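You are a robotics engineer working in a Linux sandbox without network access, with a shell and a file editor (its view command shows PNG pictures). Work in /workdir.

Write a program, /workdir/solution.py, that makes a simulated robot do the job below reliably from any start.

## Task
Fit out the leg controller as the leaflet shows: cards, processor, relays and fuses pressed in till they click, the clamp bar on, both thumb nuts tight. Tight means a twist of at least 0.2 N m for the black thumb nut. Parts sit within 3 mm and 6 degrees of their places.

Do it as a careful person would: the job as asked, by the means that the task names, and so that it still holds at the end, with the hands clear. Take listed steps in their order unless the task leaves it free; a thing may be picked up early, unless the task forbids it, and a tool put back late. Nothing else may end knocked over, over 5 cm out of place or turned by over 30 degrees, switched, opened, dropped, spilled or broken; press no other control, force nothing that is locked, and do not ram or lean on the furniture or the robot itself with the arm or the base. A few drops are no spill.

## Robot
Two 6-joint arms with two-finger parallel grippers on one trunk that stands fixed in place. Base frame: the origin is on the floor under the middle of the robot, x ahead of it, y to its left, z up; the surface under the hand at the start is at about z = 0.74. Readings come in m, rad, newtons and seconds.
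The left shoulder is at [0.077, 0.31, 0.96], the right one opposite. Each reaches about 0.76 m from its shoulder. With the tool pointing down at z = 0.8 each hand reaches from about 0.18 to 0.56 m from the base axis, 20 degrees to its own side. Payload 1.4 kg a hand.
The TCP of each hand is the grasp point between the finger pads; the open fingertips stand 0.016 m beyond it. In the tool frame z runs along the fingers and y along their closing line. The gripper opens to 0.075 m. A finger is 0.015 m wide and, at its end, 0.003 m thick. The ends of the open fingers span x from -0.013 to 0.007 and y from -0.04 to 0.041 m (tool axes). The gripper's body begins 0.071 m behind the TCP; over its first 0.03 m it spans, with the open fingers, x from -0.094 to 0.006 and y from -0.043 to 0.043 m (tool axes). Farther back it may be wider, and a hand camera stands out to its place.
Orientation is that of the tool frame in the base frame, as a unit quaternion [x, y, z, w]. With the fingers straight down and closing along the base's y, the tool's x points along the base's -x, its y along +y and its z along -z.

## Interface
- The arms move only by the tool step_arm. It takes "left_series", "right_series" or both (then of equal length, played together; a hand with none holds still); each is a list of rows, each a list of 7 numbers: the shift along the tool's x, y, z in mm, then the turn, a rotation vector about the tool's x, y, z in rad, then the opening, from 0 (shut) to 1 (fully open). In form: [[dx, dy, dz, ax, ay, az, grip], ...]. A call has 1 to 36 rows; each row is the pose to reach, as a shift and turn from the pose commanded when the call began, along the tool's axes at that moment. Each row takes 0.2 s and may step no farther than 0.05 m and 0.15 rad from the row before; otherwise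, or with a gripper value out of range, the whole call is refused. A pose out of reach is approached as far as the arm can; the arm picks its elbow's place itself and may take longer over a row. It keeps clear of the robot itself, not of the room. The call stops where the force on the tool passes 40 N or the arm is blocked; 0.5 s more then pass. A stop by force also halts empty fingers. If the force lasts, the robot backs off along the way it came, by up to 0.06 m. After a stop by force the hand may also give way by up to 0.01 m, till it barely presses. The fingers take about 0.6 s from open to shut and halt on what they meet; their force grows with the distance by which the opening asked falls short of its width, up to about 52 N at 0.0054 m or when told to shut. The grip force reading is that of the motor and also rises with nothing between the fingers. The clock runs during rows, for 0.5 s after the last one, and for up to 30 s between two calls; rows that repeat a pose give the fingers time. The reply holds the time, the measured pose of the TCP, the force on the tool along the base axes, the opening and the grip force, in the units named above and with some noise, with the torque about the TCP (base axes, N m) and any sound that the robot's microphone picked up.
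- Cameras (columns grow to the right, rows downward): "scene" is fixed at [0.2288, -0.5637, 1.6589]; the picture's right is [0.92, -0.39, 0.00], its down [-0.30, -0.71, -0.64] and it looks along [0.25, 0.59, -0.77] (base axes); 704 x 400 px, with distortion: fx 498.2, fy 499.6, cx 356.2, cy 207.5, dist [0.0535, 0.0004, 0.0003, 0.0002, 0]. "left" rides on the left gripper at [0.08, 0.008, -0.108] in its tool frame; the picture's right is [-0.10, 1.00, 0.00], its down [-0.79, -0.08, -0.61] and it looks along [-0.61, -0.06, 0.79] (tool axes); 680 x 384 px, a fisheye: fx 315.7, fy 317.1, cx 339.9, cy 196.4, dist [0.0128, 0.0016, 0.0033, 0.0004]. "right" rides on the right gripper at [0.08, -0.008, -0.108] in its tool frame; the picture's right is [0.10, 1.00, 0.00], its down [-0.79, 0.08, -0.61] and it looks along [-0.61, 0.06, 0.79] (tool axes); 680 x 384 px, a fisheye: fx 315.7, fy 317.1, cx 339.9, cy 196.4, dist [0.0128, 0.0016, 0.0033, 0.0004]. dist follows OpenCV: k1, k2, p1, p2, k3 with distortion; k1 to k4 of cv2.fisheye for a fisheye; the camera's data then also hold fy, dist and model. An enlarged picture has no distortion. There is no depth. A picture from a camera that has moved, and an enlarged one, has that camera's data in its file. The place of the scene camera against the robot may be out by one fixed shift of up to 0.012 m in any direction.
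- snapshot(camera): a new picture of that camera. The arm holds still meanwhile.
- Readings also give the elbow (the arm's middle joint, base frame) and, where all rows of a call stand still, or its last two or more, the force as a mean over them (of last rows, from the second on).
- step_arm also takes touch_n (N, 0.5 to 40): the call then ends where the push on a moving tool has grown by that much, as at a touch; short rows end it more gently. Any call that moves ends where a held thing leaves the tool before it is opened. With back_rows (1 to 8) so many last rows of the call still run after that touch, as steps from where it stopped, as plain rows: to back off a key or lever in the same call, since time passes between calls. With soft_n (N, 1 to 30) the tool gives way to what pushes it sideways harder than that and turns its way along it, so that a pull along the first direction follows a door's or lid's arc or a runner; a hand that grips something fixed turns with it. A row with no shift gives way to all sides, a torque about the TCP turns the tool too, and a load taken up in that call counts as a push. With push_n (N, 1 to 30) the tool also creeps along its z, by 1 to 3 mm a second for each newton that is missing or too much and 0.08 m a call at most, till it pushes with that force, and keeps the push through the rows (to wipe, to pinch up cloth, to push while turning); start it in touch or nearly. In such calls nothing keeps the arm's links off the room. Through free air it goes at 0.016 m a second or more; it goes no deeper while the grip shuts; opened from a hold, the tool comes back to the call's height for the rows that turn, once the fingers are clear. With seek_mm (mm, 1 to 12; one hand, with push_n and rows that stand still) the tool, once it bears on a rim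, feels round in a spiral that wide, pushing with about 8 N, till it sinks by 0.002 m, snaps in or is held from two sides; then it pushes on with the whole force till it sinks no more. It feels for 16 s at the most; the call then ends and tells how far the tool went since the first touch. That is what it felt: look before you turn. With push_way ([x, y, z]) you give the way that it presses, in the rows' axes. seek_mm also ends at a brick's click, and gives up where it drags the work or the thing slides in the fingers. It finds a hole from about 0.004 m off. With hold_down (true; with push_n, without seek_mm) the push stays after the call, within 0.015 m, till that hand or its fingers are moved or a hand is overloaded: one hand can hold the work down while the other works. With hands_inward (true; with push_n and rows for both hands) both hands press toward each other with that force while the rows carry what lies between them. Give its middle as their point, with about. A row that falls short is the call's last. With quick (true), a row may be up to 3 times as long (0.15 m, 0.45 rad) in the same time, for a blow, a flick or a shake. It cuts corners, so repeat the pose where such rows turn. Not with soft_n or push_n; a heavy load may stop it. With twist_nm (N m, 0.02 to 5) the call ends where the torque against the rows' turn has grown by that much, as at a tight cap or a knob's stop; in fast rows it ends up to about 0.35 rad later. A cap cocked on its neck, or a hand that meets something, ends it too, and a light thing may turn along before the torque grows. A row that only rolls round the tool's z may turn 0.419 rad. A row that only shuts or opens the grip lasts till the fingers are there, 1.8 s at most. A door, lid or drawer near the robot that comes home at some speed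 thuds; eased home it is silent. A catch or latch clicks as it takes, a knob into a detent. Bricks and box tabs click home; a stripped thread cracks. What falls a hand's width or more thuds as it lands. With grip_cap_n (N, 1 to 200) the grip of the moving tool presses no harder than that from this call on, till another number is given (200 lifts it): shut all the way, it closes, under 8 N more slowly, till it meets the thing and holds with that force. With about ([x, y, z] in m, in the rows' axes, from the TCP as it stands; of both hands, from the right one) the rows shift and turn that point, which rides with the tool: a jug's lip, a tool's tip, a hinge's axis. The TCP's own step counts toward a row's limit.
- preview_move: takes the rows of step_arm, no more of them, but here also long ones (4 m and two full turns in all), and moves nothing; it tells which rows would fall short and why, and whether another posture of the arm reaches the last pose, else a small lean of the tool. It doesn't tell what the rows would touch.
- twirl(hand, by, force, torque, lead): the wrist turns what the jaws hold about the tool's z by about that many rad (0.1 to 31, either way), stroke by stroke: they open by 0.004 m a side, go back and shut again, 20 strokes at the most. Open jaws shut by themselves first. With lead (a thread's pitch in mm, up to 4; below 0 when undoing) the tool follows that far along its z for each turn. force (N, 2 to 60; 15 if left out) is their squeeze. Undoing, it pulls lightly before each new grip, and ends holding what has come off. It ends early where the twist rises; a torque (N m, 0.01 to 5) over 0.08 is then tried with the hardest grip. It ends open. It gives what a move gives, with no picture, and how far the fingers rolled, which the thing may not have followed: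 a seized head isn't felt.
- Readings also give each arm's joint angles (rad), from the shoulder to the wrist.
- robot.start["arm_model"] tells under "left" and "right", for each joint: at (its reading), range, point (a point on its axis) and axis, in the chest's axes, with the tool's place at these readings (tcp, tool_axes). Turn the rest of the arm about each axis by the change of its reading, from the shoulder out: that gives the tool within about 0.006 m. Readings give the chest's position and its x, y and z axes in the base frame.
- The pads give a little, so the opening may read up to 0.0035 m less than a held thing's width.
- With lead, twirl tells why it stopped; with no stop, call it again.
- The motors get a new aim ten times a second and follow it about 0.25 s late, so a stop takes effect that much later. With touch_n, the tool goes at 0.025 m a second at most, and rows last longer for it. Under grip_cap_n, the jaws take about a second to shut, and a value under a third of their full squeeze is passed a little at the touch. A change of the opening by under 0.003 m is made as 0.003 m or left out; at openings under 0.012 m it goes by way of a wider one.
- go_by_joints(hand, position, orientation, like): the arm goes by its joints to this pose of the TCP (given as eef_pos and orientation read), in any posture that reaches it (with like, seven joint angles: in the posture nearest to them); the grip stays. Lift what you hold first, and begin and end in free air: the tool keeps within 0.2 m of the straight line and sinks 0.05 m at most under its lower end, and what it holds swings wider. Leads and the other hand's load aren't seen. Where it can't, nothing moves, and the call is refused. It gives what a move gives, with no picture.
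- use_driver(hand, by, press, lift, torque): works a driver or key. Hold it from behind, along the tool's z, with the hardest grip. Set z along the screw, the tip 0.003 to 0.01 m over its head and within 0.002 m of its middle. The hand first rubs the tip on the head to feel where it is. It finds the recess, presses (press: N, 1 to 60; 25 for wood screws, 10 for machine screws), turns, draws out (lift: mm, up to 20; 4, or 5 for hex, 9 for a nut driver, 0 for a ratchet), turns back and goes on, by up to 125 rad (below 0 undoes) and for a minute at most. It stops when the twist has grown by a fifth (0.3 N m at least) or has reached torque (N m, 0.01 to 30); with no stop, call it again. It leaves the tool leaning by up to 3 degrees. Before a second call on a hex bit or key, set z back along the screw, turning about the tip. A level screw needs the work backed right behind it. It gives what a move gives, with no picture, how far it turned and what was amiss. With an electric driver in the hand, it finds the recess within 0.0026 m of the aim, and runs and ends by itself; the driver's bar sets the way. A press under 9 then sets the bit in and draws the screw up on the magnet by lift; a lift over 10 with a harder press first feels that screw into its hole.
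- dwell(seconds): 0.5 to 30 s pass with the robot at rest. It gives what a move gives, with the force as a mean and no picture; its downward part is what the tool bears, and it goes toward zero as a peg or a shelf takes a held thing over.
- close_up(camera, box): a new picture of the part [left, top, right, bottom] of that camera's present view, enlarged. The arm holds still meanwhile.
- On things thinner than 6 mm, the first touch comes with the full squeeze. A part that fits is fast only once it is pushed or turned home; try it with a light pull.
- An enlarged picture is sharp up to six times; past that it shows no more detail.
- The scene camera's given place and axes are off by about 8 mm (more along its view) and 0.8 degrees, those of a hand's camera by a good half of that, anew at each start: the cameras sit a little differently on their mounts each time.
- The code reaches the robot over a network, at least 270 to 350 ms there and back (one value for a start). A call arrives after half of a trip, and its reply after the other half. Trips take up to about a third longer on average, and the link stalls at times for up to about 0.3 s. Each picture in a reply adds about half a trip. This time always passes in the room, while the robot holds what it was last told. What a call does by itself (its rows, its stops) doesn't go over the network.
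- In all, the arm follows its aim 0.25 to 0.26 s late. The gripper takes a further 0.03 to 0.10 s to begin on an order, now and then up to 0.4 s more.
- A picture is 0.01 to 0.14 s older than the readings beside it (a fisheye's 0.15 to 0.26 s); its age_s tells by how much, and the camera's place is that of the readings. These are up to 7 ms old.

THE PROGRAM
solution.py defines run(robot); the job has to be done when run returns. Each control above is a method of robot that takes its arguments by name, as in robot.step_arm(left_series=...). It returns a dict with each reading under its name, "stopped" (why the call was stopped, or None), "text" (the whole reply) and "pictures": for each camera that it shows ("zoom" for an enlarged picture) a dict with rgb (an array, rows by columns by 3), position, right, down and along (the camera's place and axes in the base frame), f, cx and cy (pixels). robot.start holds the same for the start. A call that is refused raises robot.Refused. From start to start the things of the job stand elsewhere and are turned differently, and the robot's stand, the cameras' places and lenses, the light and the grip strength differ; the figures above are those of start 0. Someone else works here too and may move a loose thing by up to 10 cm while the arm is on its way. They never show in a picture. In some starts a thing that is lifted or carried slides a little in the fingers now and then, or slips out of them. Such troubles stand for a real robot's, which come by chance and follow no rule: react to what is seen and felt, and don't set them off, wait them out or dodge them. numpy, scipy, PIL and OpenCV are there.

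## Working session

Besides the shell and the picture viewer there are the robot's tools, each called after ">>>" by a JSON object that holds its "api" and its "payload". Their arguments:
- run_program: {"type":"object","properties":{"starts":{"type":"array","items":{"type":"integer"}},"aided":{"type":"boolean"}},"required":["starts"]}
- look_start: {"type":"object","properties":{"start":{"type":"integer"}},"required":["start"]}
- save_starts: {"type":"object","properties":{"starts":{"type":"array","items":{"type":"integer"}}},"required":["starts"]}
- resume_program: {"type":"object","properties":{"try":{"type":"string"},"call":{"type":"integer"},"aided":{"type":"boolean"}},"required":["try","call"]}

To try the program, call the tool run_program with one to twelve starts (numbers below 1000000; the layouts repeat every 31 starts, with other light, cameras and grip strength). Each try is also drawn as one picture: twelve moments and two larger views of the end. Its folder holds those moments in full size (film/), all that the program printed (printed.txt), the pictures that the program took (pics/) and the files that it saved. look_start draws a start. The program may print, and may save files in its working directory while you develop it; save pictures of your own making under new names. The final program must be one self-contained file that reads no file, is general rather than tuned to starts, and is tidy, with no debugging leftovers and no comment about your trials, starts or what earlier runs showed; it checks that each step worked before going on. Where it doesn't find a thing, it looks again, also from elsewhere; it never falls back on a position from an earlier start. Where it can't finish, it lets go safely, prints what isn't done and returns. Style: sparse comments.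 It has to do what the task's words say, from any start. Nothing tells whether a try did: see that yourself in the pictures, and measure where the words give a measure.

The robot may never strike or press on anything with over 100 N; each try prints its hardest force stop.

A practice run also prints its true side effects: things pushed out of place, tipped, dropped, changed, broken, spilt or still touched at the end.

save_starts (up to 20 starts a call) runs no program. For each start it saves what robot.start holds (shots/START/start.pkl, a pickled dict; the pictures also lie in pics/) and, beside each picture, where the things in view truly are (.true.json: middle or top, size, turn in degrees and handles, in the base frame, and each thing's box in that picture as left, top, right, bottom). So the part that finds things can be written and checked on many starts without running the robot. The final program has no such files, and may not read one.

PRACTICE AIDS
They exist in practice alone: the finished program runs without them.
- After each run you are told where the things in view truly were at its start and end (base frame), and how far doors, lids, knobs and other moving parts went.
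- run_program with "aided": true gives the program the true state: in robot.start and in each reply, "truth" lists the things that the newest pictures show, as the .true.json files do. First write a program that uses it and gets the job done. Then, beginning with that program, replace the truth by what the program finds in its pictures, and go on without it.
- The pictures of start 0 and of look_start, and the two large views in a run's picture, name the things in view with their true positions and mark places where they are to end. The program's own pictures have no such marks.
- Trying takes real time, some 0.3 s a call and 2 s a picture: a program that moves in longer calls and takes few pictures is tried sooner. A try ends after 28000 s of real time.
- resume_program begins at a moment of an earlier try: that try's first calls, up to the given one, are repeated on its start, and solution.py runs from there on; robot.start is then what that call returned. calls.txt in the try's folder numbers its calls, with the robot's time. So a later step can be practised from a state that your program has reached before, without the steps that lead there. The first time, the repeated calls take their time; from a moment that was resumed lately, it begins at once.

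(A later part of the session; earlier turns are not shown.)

>>> {"api": "run_program", "payload": {"starts": [136,137,138,139,140,141,142,143,144,145,146,147], "aided": false}}

```text
start 136: the program ran to its end; ended at 2744 s after 1212 calls; force stops 0; side effects: none; picture: runs/067_start136/film.png
truly, at the start (base frame, m): leg controller chassis middle [0.534, 0.089, 0.785], turned 81.0 degrees; orange clamp bar middle [0.534, 0.381, 0.763], turned -90.0 degrees; purple motor card middle [0.468, 0.463, 0.775], turned -90.0 degrees; purple motor card middle [0.468, 0.407, 0.775], turned -90.0 degrees; purple motor card middle [0.398, 0.394, 0.749], turned 129.0 degrees; purple motor card middle [0.485, 0.297, 0.766], turned 88.0 degrees; yellow blade fuse middle [0.583, -0.148, 0.755], turned 48.0 degrees; green blade fuse middle [0.433, -0.085, 0.755], turned -117.0 degrees; orange blade fuse middle [0.507, -0.295, 0.755], turned -5.0 degrees; red blade fuse middle [0.47, -0.126, 0.755], turned -43.0 degrees; blue power relay middle [0.534, -0.217, 0.762], turned -51.0 degrees; blue power relay middle [0.593, -0.208, 0.762], turned 109.0 degrees; red processor module middle [0.555, -0.108, 0.764], turned -90.0 degrees; black thumb nut middle [0.595, 0.266, 0.758], turned 44.0 degrees; black thumb nut middle [0.593, 0.52, 0.753], turned 3.0 degrees; motor card board middle [0.526, 0.381, 0.753], turned -90.0 degrees
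truly, at the end (base frame, m): leg controller chassis middle [0.534, 0.089, 0.785], turned 81.0 degrees; orange clamp bar middle [0.493, 0.096, 0.814], turned 81.0 degrees; purple motor card middle [0.502, 0.151, 0.787], turned 81.0 degrees; purple motor card middle [0.484, 0.045, 0.787], turned 81.0 degrees; purple motor card middle [0.496, 0.116, 0.787], turned 81.0 degrees; purple motor card middle [0.49, 0.08, 0.787], turned 81.0 degrees; yellow blade fuse middle [0.555, -0.018, 0.78], turned 81.0 degrees; green blade fuse middle [0.559, 0.008, 0.78], turned -99.0 degrees; orange blade fuse middle [0.564, 0.033, 0.78], turned 81.0 degrees; red blade fuse middle [0.567, 0.059, 0.78], turned 81.0 degrees; blue power relay middle [0.587, 0.182, 0.781], turned -99.0 degrees; blue power relay middle [0.581, 0.144, 0.781], turned -99.0 degrees; red processor module middle [0.574, 0.101, 0.776], turned 81.0 degrees; black thumb nut middle [0.509, 0.194, 0.825], turned 140.0 degrees; black thumb nut middle [0.476, -0.003, 0.825], turned 107.0 degrees; motor card board middle [0.526, 0.381, 0.753], turned -90.0 degrees
The leg controller is fitted out.

start 137: the program ran to its end; ended at 2932 s after 1332 calls; force stops 0; side effects: none; picture: runs/067_start137/film.png
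truly, at the start (base frame, m): leg controller chassis middle [0.512, 0.044, 0.785], turned -99.0 degrees; orange clamp bar middle [0.535, 0.331, 0.763], turned -91.0 degrees; purple motor card middle [0.47, 0.414, 0.775], turned -91.0 degrees; purple motor card middle [0.469, 0.358, 0.775], turned -91.0 degrees; purple motor card middle [0.468, 0.302, 0.775], turned -91.0 degrees; purple motor card middle [0.439, 0.224, 0.758], turned 62.0 degrees; yellow blade fuse middle [0.412, -0.168, 0.744], turned 88.0 degrees; green blade fuse middle [0.555, -0.201, 0.755], turned -85.0 degrees; orange blade fuse middle [0.596, -0.215, 0.755], turned -168.0 degrees; red blade fuse middle [0.5, -0.236, 0.755], turned -74.0 degrees; blue power relay middle [0.417, -0.134, 0.755], turned -178.0 degrees; blue power relay middle [0.539, -0.27, 0.762], turned 156.0 degrees; red processor module middle [0.555, -0.158, 0.764], turned -90.0 degrees; black thumb nut middle [0.644, 0.383, 0.747], turned 130.0 degrees; black thumb nut middle [0.583, 0.257, 0.758], turned -22.0 degrees; motor card board middle [0.527, 0.331, 0.753], turned -91.0 degrees
truly, at the end (base frame, m): leg controller chassis middle [0.512, 0.044, 0.785], turned -98.0 degrees; orange clamp bar middle [0.554, 0.039, 0.814], turned 81.0 degrees; purple motor card middle [0.555, 0.054, 0.787], turned -98.0 degrees; purple motor card middle [0.55, 0.018, 0.787], turned -98.0 degrees; purple motor card middle [0.561, 0.089, 0.787], turned -98.0 degrees; purple motor card middle [0.545, -0.018, 0.787], turned -98.0 degrees; yellow blade fuse middle [0.489, 0.151, 0.781], turned -98.0 degrees; green blade fuse middle [0.485, 0.125, 0.78], turned 82.0 degrees; orange blade fuse middle [0.481, 0.099, 0.78], turned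 -98.0 degrees; red blade fuse middle [0.477, 0.074, 0.78], turned -98.0 degrees; blue power relay middle [0.46, -0.049, 0.782], turned -98.0 degrees; blue power relay middle [0.465, -0.011, 0.781], turned -98.0 degrees; red processor module middle [0.472, 0.032, 0.776], turned -98.0 degrees; black thumb nut middle [0.539, -0.061, 0.825], turned 70.0 degrees; black thumb nut middle [0.568, 0.137, 0.825], turned -144.0 degrees; motor card board middle [0.526, 0.331, 0.753], turned -91.0 degrees
The leg controller is fitted out.

start 138: the program ran to its end; ended at 2916 s after 1318 calls; force stops 0; side effects: none; picture: runs/067_start138/film.png
truly, at the start (base frame, m): leg controller chassis middle [0.518, 0.067, 0.785], turned -1.0 degrees; orange clamp bar middle [0.545, 0.345, 0.763], turned -79.0 degrees; purple motor card middle [0.465, 0.413, 0.775], turned -79.0 degrees; purple motor card middle [0.476, 0.358, 0.775], turned -79.0 degrees; purple motor card middle [0.46, 0.321, 0.763], turned -79.0 degrees; purple motor card middle [0.503, 0.214, 0.756], turned 174.0 degrees; yellow blade fuse middle [0.518, -0.28, 0.755], turned 28.0 degrees; green blade fuse middle [0.48, -0.065, 0.744], turned -105.0 degrees; orange blade fuse middle [0.745, -0.345, 0.744], turned -167.0 degrees; red blade fuse middle [0.484, -0.179, 0.755], turned -8.0 degrees; blue power relay middle [0.573, -0.206, 0.762], turned 150.0 degrees; blue power relay middle [0.401, -0.209, 0.754], turned 170.0 degrees; red processor module middle [0.522, -0.097, 0.76], turned 23.0 degrees; black thumb nut middle [0.45, 0.448, 0.758], turned -66.0 degrees; black thumb nut middle [0.63, 0.226, 0.751], turned 162.0 degrees; fuse and relay board middle [0.53, -0.23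, 0.753], turned -90.0 degrees
truly, at the end (base frame, m): leg controller chassis middle [0.517, 0.068, 0.785], turned -1.0 degrees; orange clamp bar middle [0.518, 0.11, 0.814], turned 179.0 degrees; purple motor card middle [0.466, 0.111, 0.787], turned -1.0 degrees; purple motor card middle [0.502, 0.11, 0.787], turned -1.0 degrees; purple motor card middle [0.538, 0.11, 0.787], turned -1.0 degrees; purple motor card middle [0.574, 0.11, 0.787], turned -1.0 degrees; yellow blade fuse middle [0.415, 0.031, 0.78], turned 179.0 degrees; green blade fuse middle [0.441, 0.031, 0.78], turned 179.0 degrees; orange blade fuse middle [0.467, 0.031, 0.78], turned -1.0 degrees; red blade fuse middle [0.493, 0.031, 0.78], turned 179.0 degrees; blue power relay middle [0.579, 0.03, 0.781], turned -1.0 degrees; blue power relay middle [0.617, 0.029, 0.781], turned -1.0 degrees; red processor module middle [0.535, 0.03, 0.776], turned -1.0 degrees; black thumb nut middle [0.418, 0.111, 0.825], turned -178.0 degrees; black thumb nut middle [0.618, 0.109, 0.825], turned 119.0 degrees; motor card board middle [0.537, 0.344, 0.753], turned -79.0 degrees
The leg controller is fitted out.

start 139: the program ran to its end; ended at 2975 s after 1269 calls; force stops 0; side effects: none; picture: runs/067_start139/film.png
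truly, at the start (base frame, m): leg controller chassis middle [0.494, -0.058, 0.785], turned -152.0 degrees; orange clamp bar middle [0.543, 0.228, 0.763], turned -91.0 degrees; purple motor card middle [0.48, 0.311, 0.775], turned -91.0 degrees; purple motor card middle [0.478, 0.255, 0.775], turned -91.0 degrees; purple motor card middle [0.477, 0.199, 0.775], turned -91.0 degrees; purple motor card middle [0.442, 0.094, 0.752], turned -116.0 degrees; yellow blade fuse middle [0.648, -0.302, 0.744], turned -8.0 degrees; green blade fuse middle [0.466, -0.28, 0.755], turned -13.0 degrees; orange blade fuse middle [0.604, -0.437, 0.755], turned -45.0 degrees; red blade fuse middle [0.525, -0.318, 0.755], turned -85.0 degrees; blue power relay middle [0.555, -0.501, 0.757], turned -92.0 degrees; blue power relay middle [0.467, -0.444, 0.762], turned -58.0 degrees; red processor module middle [0.555, -0.258, 0.764], turned -90.0 degrees; black thumb nut middle [0.458, 0.349, 0.758], turned -66.0 degrees; black thumb nut middle [0.597, 0.134, 0.758], turned -37.0 degrees; fuse and relay board middle [0.53, -0.33, 0.753], turned -90.0 degrees
truly, at the end (base frame, m): leg controller chassis middle [0.494, -0.058, 0.785], turned -152.0 degrees; orange clamp bar middle [0.514, -0.094, 0.814], turned -152.0 degrees; purple motor card middle [0.527, -0.087, 0.787], turned -152.0 degrees; purple motor card middle [0.495, -0.104, 0.787], turned -152.0 degrees; purple motor card middle [0.463, -0.121, 0.787], turned -152.0 degrees; purple motor card middle [0.559, -0.07, 0.787], turned -152.0 degrees; yellow blade fuse middle [0.565, 0.024, 0.78], turned -152.0 degrees; green blade fuse middle [0.543, 0.012, 0.78], turned -152.0 degrees; orange blade fuse middle [0.52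, -0.001, 0.78], turned -152.0 degrees; red blade fuse middle [0.497, -0.013, 0.78], turned -152.0 degrees; blue power relay middle [0.387, -0.071, 0.781], turned 28.0 degrees; blue power relay middle [0.421, -0.053, 0.781], turned -152.0 degrees; red processor module middle [0.46, -0.032, 0.776], turned -152.0 degrees; black thumb nut middle [0.602, -0.048, 0.825], turned -67.0 degrees; black thumb nut middle [0.425, -0.142, 0.825], turned -57.0 degrees; fuse and relay board middle [0.53, -0.33, 0.753], turned -90.0 degrees
The leg controller is fitted out.

start 140: the program ran to its end; ended at 2489 s after 1165 calls; force stops 0; side effects: none; picture: runs/067_start140/film.png
truly, at the start (base frame, m): leg controller chassis middle [0.519, 0.157, 0.785], turned -87.0 degrees; orange clamp bar middle [0.523, 0.433, 0.763], turned -88.0 degrees; purple motor card middle [0.455, 0.513, 0.775], turned -88.0 degrees; purple motor card middle [0.457, 0.457, 0.775], turned -88.0 degrees; purple motor card middle [0.458, 0.401, 0.775], turned -88.0 degrees; purple motor card middle [0.459, 0.345, 0.775], turned -88.0 degrees; yellow blade fuse middle [0.46, -0.182, 0.755], turned 49.0 degrees; green blade fuse middle [0.505, -0.057, 0.755], turned 49.0 degrees; orange blade fuse middle [0.508, -0.225, 0.755], turned 150.0 degrees; red blade fuse middle [0.5, -0.111, 0.755], turned -115.0 degrees; blue power relay middle [0.386, -0.115, 0.754], turned -147.0 degrees; blue power relay middle [0.602, -0.157, 0.762], turned 62.0 degrees; red processor module middle [0.554, -0.016, 0.763], turned 30.0 degrees; black thumb nut middle [0.572, 0.464, 0.758], turned -88.0 degrees; black thumb nut middle [0.573, 0.394, 0.758], turned -147.0 degrees; motor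 card board middle [0.515, 0.433, 0.753], turned -88.0 degrees
truly, at the end (base frame, m): leg controller chassis middle [0.518, 0.157, 0.785], turned -87.0 degrees; orange clamp bar middle [0.56, 0.159, 0.814], turned 93.0 degrees; purple motor card middle [0.563, 0.103, 0.787], turned -87.0 degrees; purple motor card middle [0.558, 0.211, 0.787], turned -87.0 degrees; purple motor card middle [0.561, 0.139, 0.787], turned -87.0 degrees; purple motor card middle [0.559, 0.175, 0.787], turned -87.0 degrees; yellow blade fuse middle [0.475, 0.257, 0.78], turned -87.0 degrees; green blade fuse middle [0.476, 0.231, 0.78], turned -87.0 degrees; orange blade fuse middle [0.478, 0.205, 0.78], turned -87.0 degrees; red blade fuse middle [0.479, 0.179, 0.78], turned 93.0 degrees; blue power relay middle [0.486, 0.055, 0.781], turned -87.0 degrees; blue power relay middle [0.484, 0.093, 0.781], turned -87.0 degrees; red processor module middle [0.481, 0.137, 0.776], turned -87.0 degrees; black thumb nut middle [0.565, 0.059, 0.825], turned -134.0 degrees; black thumb nut middle [0.555, 0.259, 0.825], turned 157.0 degrees; motor card board middle [0.515, 0.433, 0.753], turned -88.0 degrees
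The leg controller is fitted out.

start 141: the program ran to its end; ended at 2741 s after 1275 calls; force stops 0; side effects: none; picture: runs/067_start141/film.png
truly, at the start (base frame, m): leg controller chassis middle [0.476, 0.055, 0.785], turned -92.0 degrees; orange clamp bar middle [0.538, 0.33, 0.763], turned -90.0 degrees; purple motor card middle [0.472, 0.411, 0.775], turned -90.0 degrees; purple motor card middle [0.472, 0.355, 0.775], turned -90.0 degrees; purple motor card middle [0.472, 0.299, 0.775], turned -90.0 degrees; purple motor card middle [0.472, 0.243, 0.775], turned -90.0 degrees; yellow blade fuse middle [0.581, -0.208, 0.755], turned -38.0 degrees; green blade fuse middle [0.476, -0.115, 0.755], turned 1.0 degrees; orange blade fuse middle [0.417, -0.229, 0.75], turned -173.0 degrees; red blade fuse middle [0.512, -0.205, 0.755], turned -4.0 degrees; blue power relay middle [0.4, -0.296, 0.751], turned 12.0 degrees; blue power relay middle [0.494, -0.344, 0.762], turned -76.0 degrees; red processor module middle [0.533, -0.084, 0.753], turned -84.0 degrees; black thumb nut middle [0.645, 0.258, 0.747], turned 159.0 degrees; black thumb nut middle [0.472, 0.463, 0.752], turned -172.0 degrees; fuse and relay board middle [0.532, -0.229, 0.753], turned -92.0 degrees
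truly, at the end (base frame, m): leg controller chassis middle [0.476, 0.054, 0.785], turned -93.0 degrees; orange clamp bar middle [0.518, 0.051, 0.814], turned -93.0 degrees; purple motor card middle [0.519, 0.067, 0.787], turned -93.0 degrees; purple motor card middle [0.517, 0.031, 0.787], turned -93.0 degrees; purple motor card middle [0.515, -0.005, 0.787], turned -93.0 degrees; purple motor card middle [0.521, 0.103, 0.787], turned -93.0 degrees; yellow blade fuse middle [0.443, 0.158, 0.78], turned -93.0 degrees; green blade fuse middle [0.442, 0.132, 0.78], turned -93.0 degrees; orange blade fuse middle [0.441, 0.106, 0.78], turned -93.0 degrees; red blade fuse middle [0.439, 0.08, 0.78], turned -93.0 degrees; blue power relay middle [0.433, -0.044, 0.781], turned -93.0 degrees; blue power relay middle [0.435, -0.006, 0.781], turned 87.0 degrees; red processor module middle [0.437, 0.038, 0.776], turned -93.0 degrees; black thumb nut middle [0.513, -0.048, 0.825], turned 96.0 degrees; black thumb nut middle [0.523, 0.152, 0.825], turned 1.0 degrees; motor card board middle [0.53, 0.33, 0.753], turned -90.0 degrees
The leg controller is fitted out.

start 142: the program ran to its end; ended at 2520 s after 1135 calls; force stops 0; side effects: none; picture: runs/067_start142/film.png
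truly, at the start (base frame, m): leg controller chassis middle [0.52, 0.05, 0.785], turned -90.0 degrees; orange clamp bar middle [0.538, 0.33, 0.763], turned -90.0 degrees; purple motor card middle [0.472, 0.412, 0.775], turned -90.0 degrees; purple motor card middle [0.472, 0.356, 0.775], turned -90.0 degrees; purple motor card middle [0.472, 0.3, 0.775], turned -90.0 degrees; purple motor card middle [0.49, 0.206, 0.754], turned -81.0 degrees; yellow blade fuse middle [0.526, -0.346, 0.755], turned -5.0 degrees; green blade fuse middle [0.44, -0.11, 0.755], turned 158.0 degrees; orange blade fuse middle [0.606, -0.226, 0.755], turned 12.0 degrees; red blade fuse middle [0.435, -0.178, 0.755], turned 118.0 degrees; blue power relay middle [0.589, -0.344, 0.762], turned -83.0 degrees; blue power relay middle [0.564, -0.277, 0.762], turned 1.0 degrees; red processor module middle [0.491, -0.087, 0.753], turned 80.0 degrees; black thumb nut middle [0.42, 0.449, 0.749], turned 160.0 degrees; black thumb nut middle [0.592, 0.247, 0.758], turned -105.0 degrees; motor card board middle [0.53, 0.33, 0.753], turned -90.0 degrees
truly, at the end (base frame, m): leg controller chassis middle [0.519, 0.05, 0.785], turned -90.0 degrees; orange clamp bar middle [0.562, 0.049, 0.814], turned 90.0 degrees; purple motor card middle [0.561, 0.101, 0.787], turned -90.0 degrees; purple motor card middle [0.561, 0.029, 0.787], turned -90.0 degrees; purple motor card middle [0.561, 0.065, 0.787], turned -90.0 degrees; purple motor card middle [0.561, -0.007, 0.787], turned -90.0 degrees; yellow blade fuse middle [0.482, 0.152, 0.78], turned -90.0 degrees; green blade fuse middle [0.481, 0.126, 0.78], turned -90.0 degrees; orange blade fuse middle [0.481, 0.1, 0.78], turned -90.0 degrees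; red blade fuse middle [0.481, 0.074, 0.78], turned 90.0 degrees; blue power relay middle [0.481, -0.012, 0.781], turned 90.0 degrees; blue power relay middle [0.481, -0.05, 0.781], turned -90.0 degrees; red processor module middle [0.481, 0.032, 0.776], turned -90.0 degrees; black thumb nut middle [0.561, -0.051, 0.825], turned 59.0 degrees; black thumb nut middle [0.562, 0.149, 0.825], turned -170.0 degrees; motor card board middle [0.53, 0.33, 0.753], turned -90.0 degrees
The leg controller is fitted out.

start 143: the program ran to its end; ended at 2605 s after 1115 calls; force stops 0; side effects: none; picture: runs/067_start143/film.png
truly, at the start (base frame, m): leg controller chassis middle [0.474, -0.055, 0.785], turned -85.0 degrees; orange clamp bar middle [0.538, 0.231, 0.763], turned -84.0 degrees; purple motor card middle [0.464, 0.305, 0.775], turned -84.0 degrees; purple motor card middle [0.47, 0.249, 0.775], turned -84.0 degrees; purple motor card middle [0.476, 0.193, 0.775], turned -84.0 degrees; purple motor card middle [0.418, 0.139, 0.751], turned 168.0 degrees; yellow blade fuse middle [0.41, -0.318, 0.756], turned 167.0 degrees; green blade fuse middle [0.468, -0.246, 0.768], turned -90.0 degrees; orange blade fuse middle [0.555, -0.443, 0.755], turned -169.0 degrees; red blade fuse middle [0.53, -0.227, 0.755], turned -1.0 degrees; blue power relay middle [0.527, -0.49, 0.754], turned -55.0 degrees; blue power relay middle [0.481, -0.481, 0.751], turned -106.0 degrees; red processor module middle [0.527, -0.305, 0.765], turned -150.0 degrees; black thumb nut middle [0.601, 0.121, 0.758], turned 7.0 degrees; black thumb nut middle [0.6, 0.209, 0.758], turned -106.0 degrees; fuse and relay board middle [0.53, -0.33, 0.753], turned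 -90.0 degrees
truly, at the end (base frame, m): leg controller chassis middle [0.475, -0.055, 0.785], turned -85.0 degrees; orange clamp bar middle [0.516, -0.051, 0.814], turned -85.0 degrees; purple motor card middle [0.519, -0.072, 0.787], turned -85.0 degrees; purple motor card middle [0.513, 0.0, 0.787], turned -85.0 degrees; purple motor card middle [0.515, -0.036, 0.787], turned -85.0 degrees; purple motor card middle [0.522, -0.108, 0.787], turned -85.0 degrees; yellow blade fuse middle [0.428, 0.043, 0.78], turned -85.0 degrees; green blade fuse middle [0.43, 0.017, 0.78], turned -85.0 degrees; orange blade fuse middle [0.433, -0.009, 0.78], turned -85.0 degrees; red blade fuse middle [0.435, -0.035, 0.78], turned 95.0 degrees; blue power relay middle [0.443, -0.12, 0.781], turned -85.0 degrees; blue power relay middle [0.447, -0.158, 0.782], turned -85.0 degrees; red processor module middle [0.439, -0.077, 0.776], turned -85.0 degrees; black thumb nut middle [0.526, -0.151, 0.825], turned -48.0 degrees; black thumb nut middle [0.508, 0.048, 0.825], turned 135.0 degrees; fuse and relay board middle [0.53, -0.33, 0.753], turned -90.0 degrees
The leg controller is fitted out.

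start 144: the program ran to its end; ended at 3361 s after 1435 calls; force stops 0; side effects: none; picture: runs/067_start144/film.png
truly, at the start (base frame, m): leg controller chassis middle [0.507, -0.076, 0.785], turned 170.0 degrees; orange clamp bar middle [0.551, 0.228, 0.763], turned -80.0 degrees; purple motor card middle [0.472, 0.297, 0.775], turned -80.0 degrees; purple motor card middle [0.482, 0.242, 0.775], turned -80.0 degrees; purple motor card middle [0.503, 0.211, 0.774], turned -49.0 degrees; purple motor card middle [0.5, 0.132, 0.775], turned -80.0 degrees; yellow blade fuse middle [0.563, -0.204, 0.755], turned 123.0 degrees; green blade fuse middle [0.513, -0.322, 0.755], turned 8.0 degrees; orange blade fuse middle [0.394, -0.236, 0.744], turned -177.0 degrees; red blade fuse middle [0.445, -0.266, 0.755], turned 84.0 degrees; blue power relay middle [0.437, -0.452, 0.762], turned -115.0 degrees; blue power relay middle [0.609, -0.472, 0.751], turned 10.0 degrees; red processor module middle [0.544, -0.249, 0.764], turned -88.0 degrees; black thumb nut middle [0.602, 0.277, 0.758], turned -27.0 degrees; black thumb nut middle [0.626, 0.119, 0.758], turned 171.0 degrees; motor card board middle [0.543, 0.227, 0.753], turned -80.0 degrees
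truly, at the end (base frame, m): leg controller chassis middle [0.475, -0.079, 0.785], turned 170.0 degrees; orange clamp bar middle [0.468, -0.121, 0.814], turned -11.0 degrees; purple motor card middle [0.448, -0.117, 0.787], turned 170.0 degrees; purple motor card middle [0.518, -0.13, 0.787], turned 170.0 degrees; purple motor card middle [0.483, -0.124, 0.787], turned 170.0 degrees; purple motor card middle [0.412, -0.11, 0.787], turned 170.0 degrees; yellow blade fuse middle [0.582, -0.061, 0.78], turned -10.0 degrees; green blade fuse middle [0.557, -0.056, 0.78], turned -10.0 degrees; orange blade fuse middle [0.531, -0.051, 0.78], turned -10.0 degrees; red blade fuse middle [0.506, -0.046, 0.78], turned 170.0 degrees; blue power relay middle [0.421, -0.031, 0.781], turned -10.0 degrees; blue power relay middle [0.384, -0.024, 0.781], turned -10.0 degrees; red processor module middle [0.464, -0.039, 0.776], turned 169.0 degrees; black thumb nut middle [0.369, -0.103, 0.825], turned -110.0 degrees; black thumb nut middle [0.566, -0.139, 0.825], turned 88.0 degrees; fuse and relay board middle [0.522, -0.322, 0.753], turned -88.0 degrees
The leg controller is fitted out.

start 145: the program ran to its end; ended at 2660 s after 1143 calls; force stops 0; side effects: none; picture: runs/067_start145/film.png
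truly, at the start (base frame, m): leg controller chassis middle [0.496, 0.038, 0.785], turned 32.0 degrees; orange clamp bar middle [0.551, 0.323, 0.763], turned -97.0 degrees; purple motor card middle [0.496, 0.412, 0.775], turned -97.0 degrees; purple motor card middle [0.489, 0.357, 0.775], turned -97.0 degrees; purple motor card middle [0.482, 0.301, 0.775], turned -97.0 degrees; purple motor card middle [0.448, 0.199, 0.753], turned -81.0 degrees; yellow blade fuse middle [0.419, -0.318, 0.748], turned 177.0 degrees; green blade fuse middle [0.506, -0.132, 0.755], turned 24.0 degrees; orange blade fuse middle [0.589, -0.314, 0.755], turned 84.0 degrees; red blade fuse middle [0.469, -0.204, 0.768], turned -90.0 degrees; blue power relay middle [0.586, -0.211, 0.762], turned 46.0 degrees; blue power relay middle [0.541, -0.295, 0.769], turned 86.0 degrees; red processor module middle [0.555, -0.159, 0.764], turned -90.0 degrees; black thumb nut middle [0.614, 0.422, 0.758], turned 154.0 degrees; black thumb nut middle [0.594, 0.239, 0.758], turned -69.0 degrees; motor card board middle [0.543, 0.324, 0.753], turned -97.0 degrees
truly, at the end (base frame, m): leg controller chassis middle [0.495, 0.038, 0.785], turned 32.0 degrees; orange clamp bar middle [0.472, 0.073, 0.814], turned 32.0 degrees; purple motor card middle [0.46, 0.065, 0.787], turned 32.0 degrees; purple motor card middle [0.49, 0.085, 0.787], turned 32.0 degrees; purple motor card middle [0.429, 0.046, 0.787], turned 32.0 degrees; purple motor card middle [0.52, 0.104, 0.787], turned 32.0 degrees; yellow blade fuse middle [0.429, -0.048, 0.78], turned 32.0 degrees; green blade fuse middle [0.451, -0.034, 0.78], turned 32.0 degrees; orange blade fuse middle [0.473, -0.02, 0.78], turned 32.0 degrees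; red blade fuse middle [0.495, -0.007, 0.78], turned -148.0 degrees; blue power relay middle [0.6, 0.06, 0.781], turned 32.0 degrees; blue power relay middle [0.568, 0.039, 0.781], turned 32.0 degrees; red processor module middle [0.531, 0.016, 0.776], turned 32.0 degrees; black thumb nut middle [0.557, 0.127, 0.825], turned 157.0 degrees; black thumb nut middle [0.388, 0.02, 0.825], turned -46.0 degrees; motor card board middle [0.543, 0.324, 0.753], turned -97.0 degrees
The leg controller is fitted out.

start 146: the program ran to its end; ended at 2482 s after 1097 calls; force stops 0; side effects: none; picture: runs/067_start146/film.png
truly, at the start (base frame, m): leg controller chassis middle [0.52, 0.05, 0.785], turned -90.0 degrees; orange clamp bar middle [0.538, 0.33, 0.763], turned -90.0 degrees; purple motor card middle [0.472, 0.411, 0.775], turned -90.0 degrees; purple motor card middle [0.472, 0.355, 0.775], turned -90.0 degrees; purple motor card middle [0.472, 0.299, 0.775], turned -90.0 degrees; purple motor card middle [0.459, 0.21, 0.756], turned 177.0 degrees; yellow blade fuse middle [0.5, -0.341, 0.755], turned -140.0 degrees; green blade fuse middle [0.495, -0.117, 0.755], turned -133.0 degrees; orange blade fuse middle [0.424, -0.12, 0.749], turned -178.0 degrees; red blade fuse middle [0.472, -0.189, 0.768], turned -88.0 degrees; blue power relay middle [0.536, -0.252, 0.762], turned 49.0 degrees; blue power relay middle [0.567, -0.377, 0.754], turned -79.0 degrees; red processor module middle [0.557, -0.142, 0.764], turned -88.0 degrees; black thumb nut middle [0.58, 0.324, 0.758], turned -171.0 degrees; black thumb nut middle [0.586, 0.224, 0.758], turned -39.0 degrees; fuse and relay board middle [0.535, -0.215, 0.753], turned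 -88.0 degrees
truly, at the end (base frame, m): leg controller chassis middle [0.521, 0.05, 0.785], turned -90.0 degrees; orange clamp bar middle [0.563, 0.049, 0.814], turned 90.0 degrees; purple motor card middle [0.563, 0.101, 0.787], turned -90.0 degrees; purple motor card middle [0.562, 0.029, 0.787], turned -90.0 degrees; purple motor card middle [0.563, 0.065, 0.787], turned -90.0 degrees; purple motor card middle [0.562, -0.007, 0.787], turned -90.0 degrees; yellow blade fuse middle [0.483, 0.152, 0.78], turned -90.0 degrees; green blade fuse middle [0.483, 0.126, 0.78], turned -90.0 degrees; orange blade fuse middle [0.482, 0.1, 0.78], turned 90.0 degrees; red blade fuse middle [0.482, 0.074, 0.78], turned -90.0 degrees; blue power relay middle [0.482, -0.012, 0.781], turned 90.0 degrees; blue power relay middle [0.482, -0.05, 0.781], turned -90.0 degrees; red processor module middle [0.482, 0.032, 0.776], turned -90.0 degrees; black thumb nut middle [0.563, 0.15, 0.825], turned 120.0 degrees; black thumb nut middle [0.562, -0.05, 0.825], turned -72.0 degrees; motor card board middle [0.53, 0.33, 0.753], turned -90.0 degrees
The leg controller is fitted out.

start 147: the program ran to its end; ended at 2523 s after 1102 calls; force stops 0; side effects: none; picture: runs/067_start147/film.png
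truly, at the start (base frame, m): leg controller chassis middle [0.515, -0.06, 0.785], turned -97.0 degrees; orange clamp bar middle [0.538, 0.23, 0.763], turned -90.0 degrees; purple motor card middle [0.472, 0.311, 0.775], turned -90.0 degrees; purple motor card middle [0.472, 0.255, 0.775], turned -90.0 degrees; purple motor card middle [0.483, 0.182, 0.761], turned -90.0 degrees; purple motor card middle [0.458, 0.094, 0.753], turned -75.0 degrees; yellow blade fuse middle [0.59, -0.315, 0.755], turned -122.0 degrees; green blade fuse middle [0.477, -0.327, 0.755], turned 89.0 degrees; orange blade fuse middle [0.422, -0.472, 0.744], turned -108.0 degrees; red blade fuse middle [0.43, -0.316, 0.755], turned 139.0 degrees; blue power relay middle [0.471, -0.39, 0.762], turned 1.0 degrees; blue power relay middle [0.558, -0.476, 0.751], turned 66.0 degrees; red processor module middle [0.511, -0.234, 0.762], turned -1.0 degrees; black thumb nut middle [0.648, 0.308, 0.747], turned -163.0 degrees; black thumb nut middle [0.592, 0.263, 0.758], turned -153.0 degrees; fuse and relay board middle [0.53, -0.33, 0.753], turned -90.0 degrees
truly, at the end (base frame, m): leg controller chassis middle [0.514, -0.06, 0.785], turned -97.0 degrees; orange clamp bar middle [0.556, -0.064, 0.814], turned -97.0 degrees; purple motor card middle [0.562, -0.014, 0.787], turned -97.0 degrees; purple motor card middle [0.558, -0.05, 0.787], turned -97.0 degrees; purple motor card middle [0.549, -0.121, 0.787], turned -97.0 degrees; purple motor card middle [0.553, -0.085, 0.787], turned -97.0 degrees; yellow blade fuse middle [0.489, 0.046, 0.78], turned -97.0 degrees; green blade fuse middle [0.486, 0.021, 0.78], turned -97.0 degrees; orange blade fuse middle [0.483, -0.005, 0.78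], turned 83.0 degrees; red blade fuse middle [0.479, -0.031, 0.78], turned -97.0 degrees; blue power relay middle [0.464, -0.154, 0.781], turned -97.0 degrees; blue power relay middle [0.469, -0.116, 0.781], turned -97.0 degrees; red processor module middle [0.474, -0.073, 0.776], turned -97.0 degrees; black thumb nut middle [0.543, -0.164, 0.825], turned 155.0 degrees; black thumb nut middle [0.569, 0.034, 0.825], turned -168.0 degrees; fuse and relay board middle [0.53, -0.33, 0.753], turned -90.0 degrees
The leg controller is fitted out.
```

```bash
cd /workdir; ls runs/003_start0/pics | head -40 | tr '\n' ' '; ls runs/004_start0/pics | head -60 | tr '\n' ' '; ls runs/003_start0 runs/004_start0
```

```text
000_left.json 000_left.png 000_right.json 000_right.png 000_scene.json 000_scene.png 001_zoom.json 001_zoom.png 002_zoom.json 002_zoom.png 003_zoom.json 003_zoom.png 004_zoom.json 004_zoom.png 005_zoom.json 005_zoom.png 006_zoom.json 006_zoom.png 007_zoom.json 007_zoom.png 008_zoom.json 008_zoom.png 000_left.json 000_left.png 000_right.json 000_right.png 000_scene.json 000_scene.png 043_right.json 043_right.png 044_zoom.json 044_zoom.png 048_right.json 048_right.png 049_zoom.json 049_zoom.png runs/003_start0:
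calls.txt
film
film.png
pics
printed.txt
solution.py

runs/004_start0:
calls.txt
film
film.png
pics
printed.txt
solution.py
```

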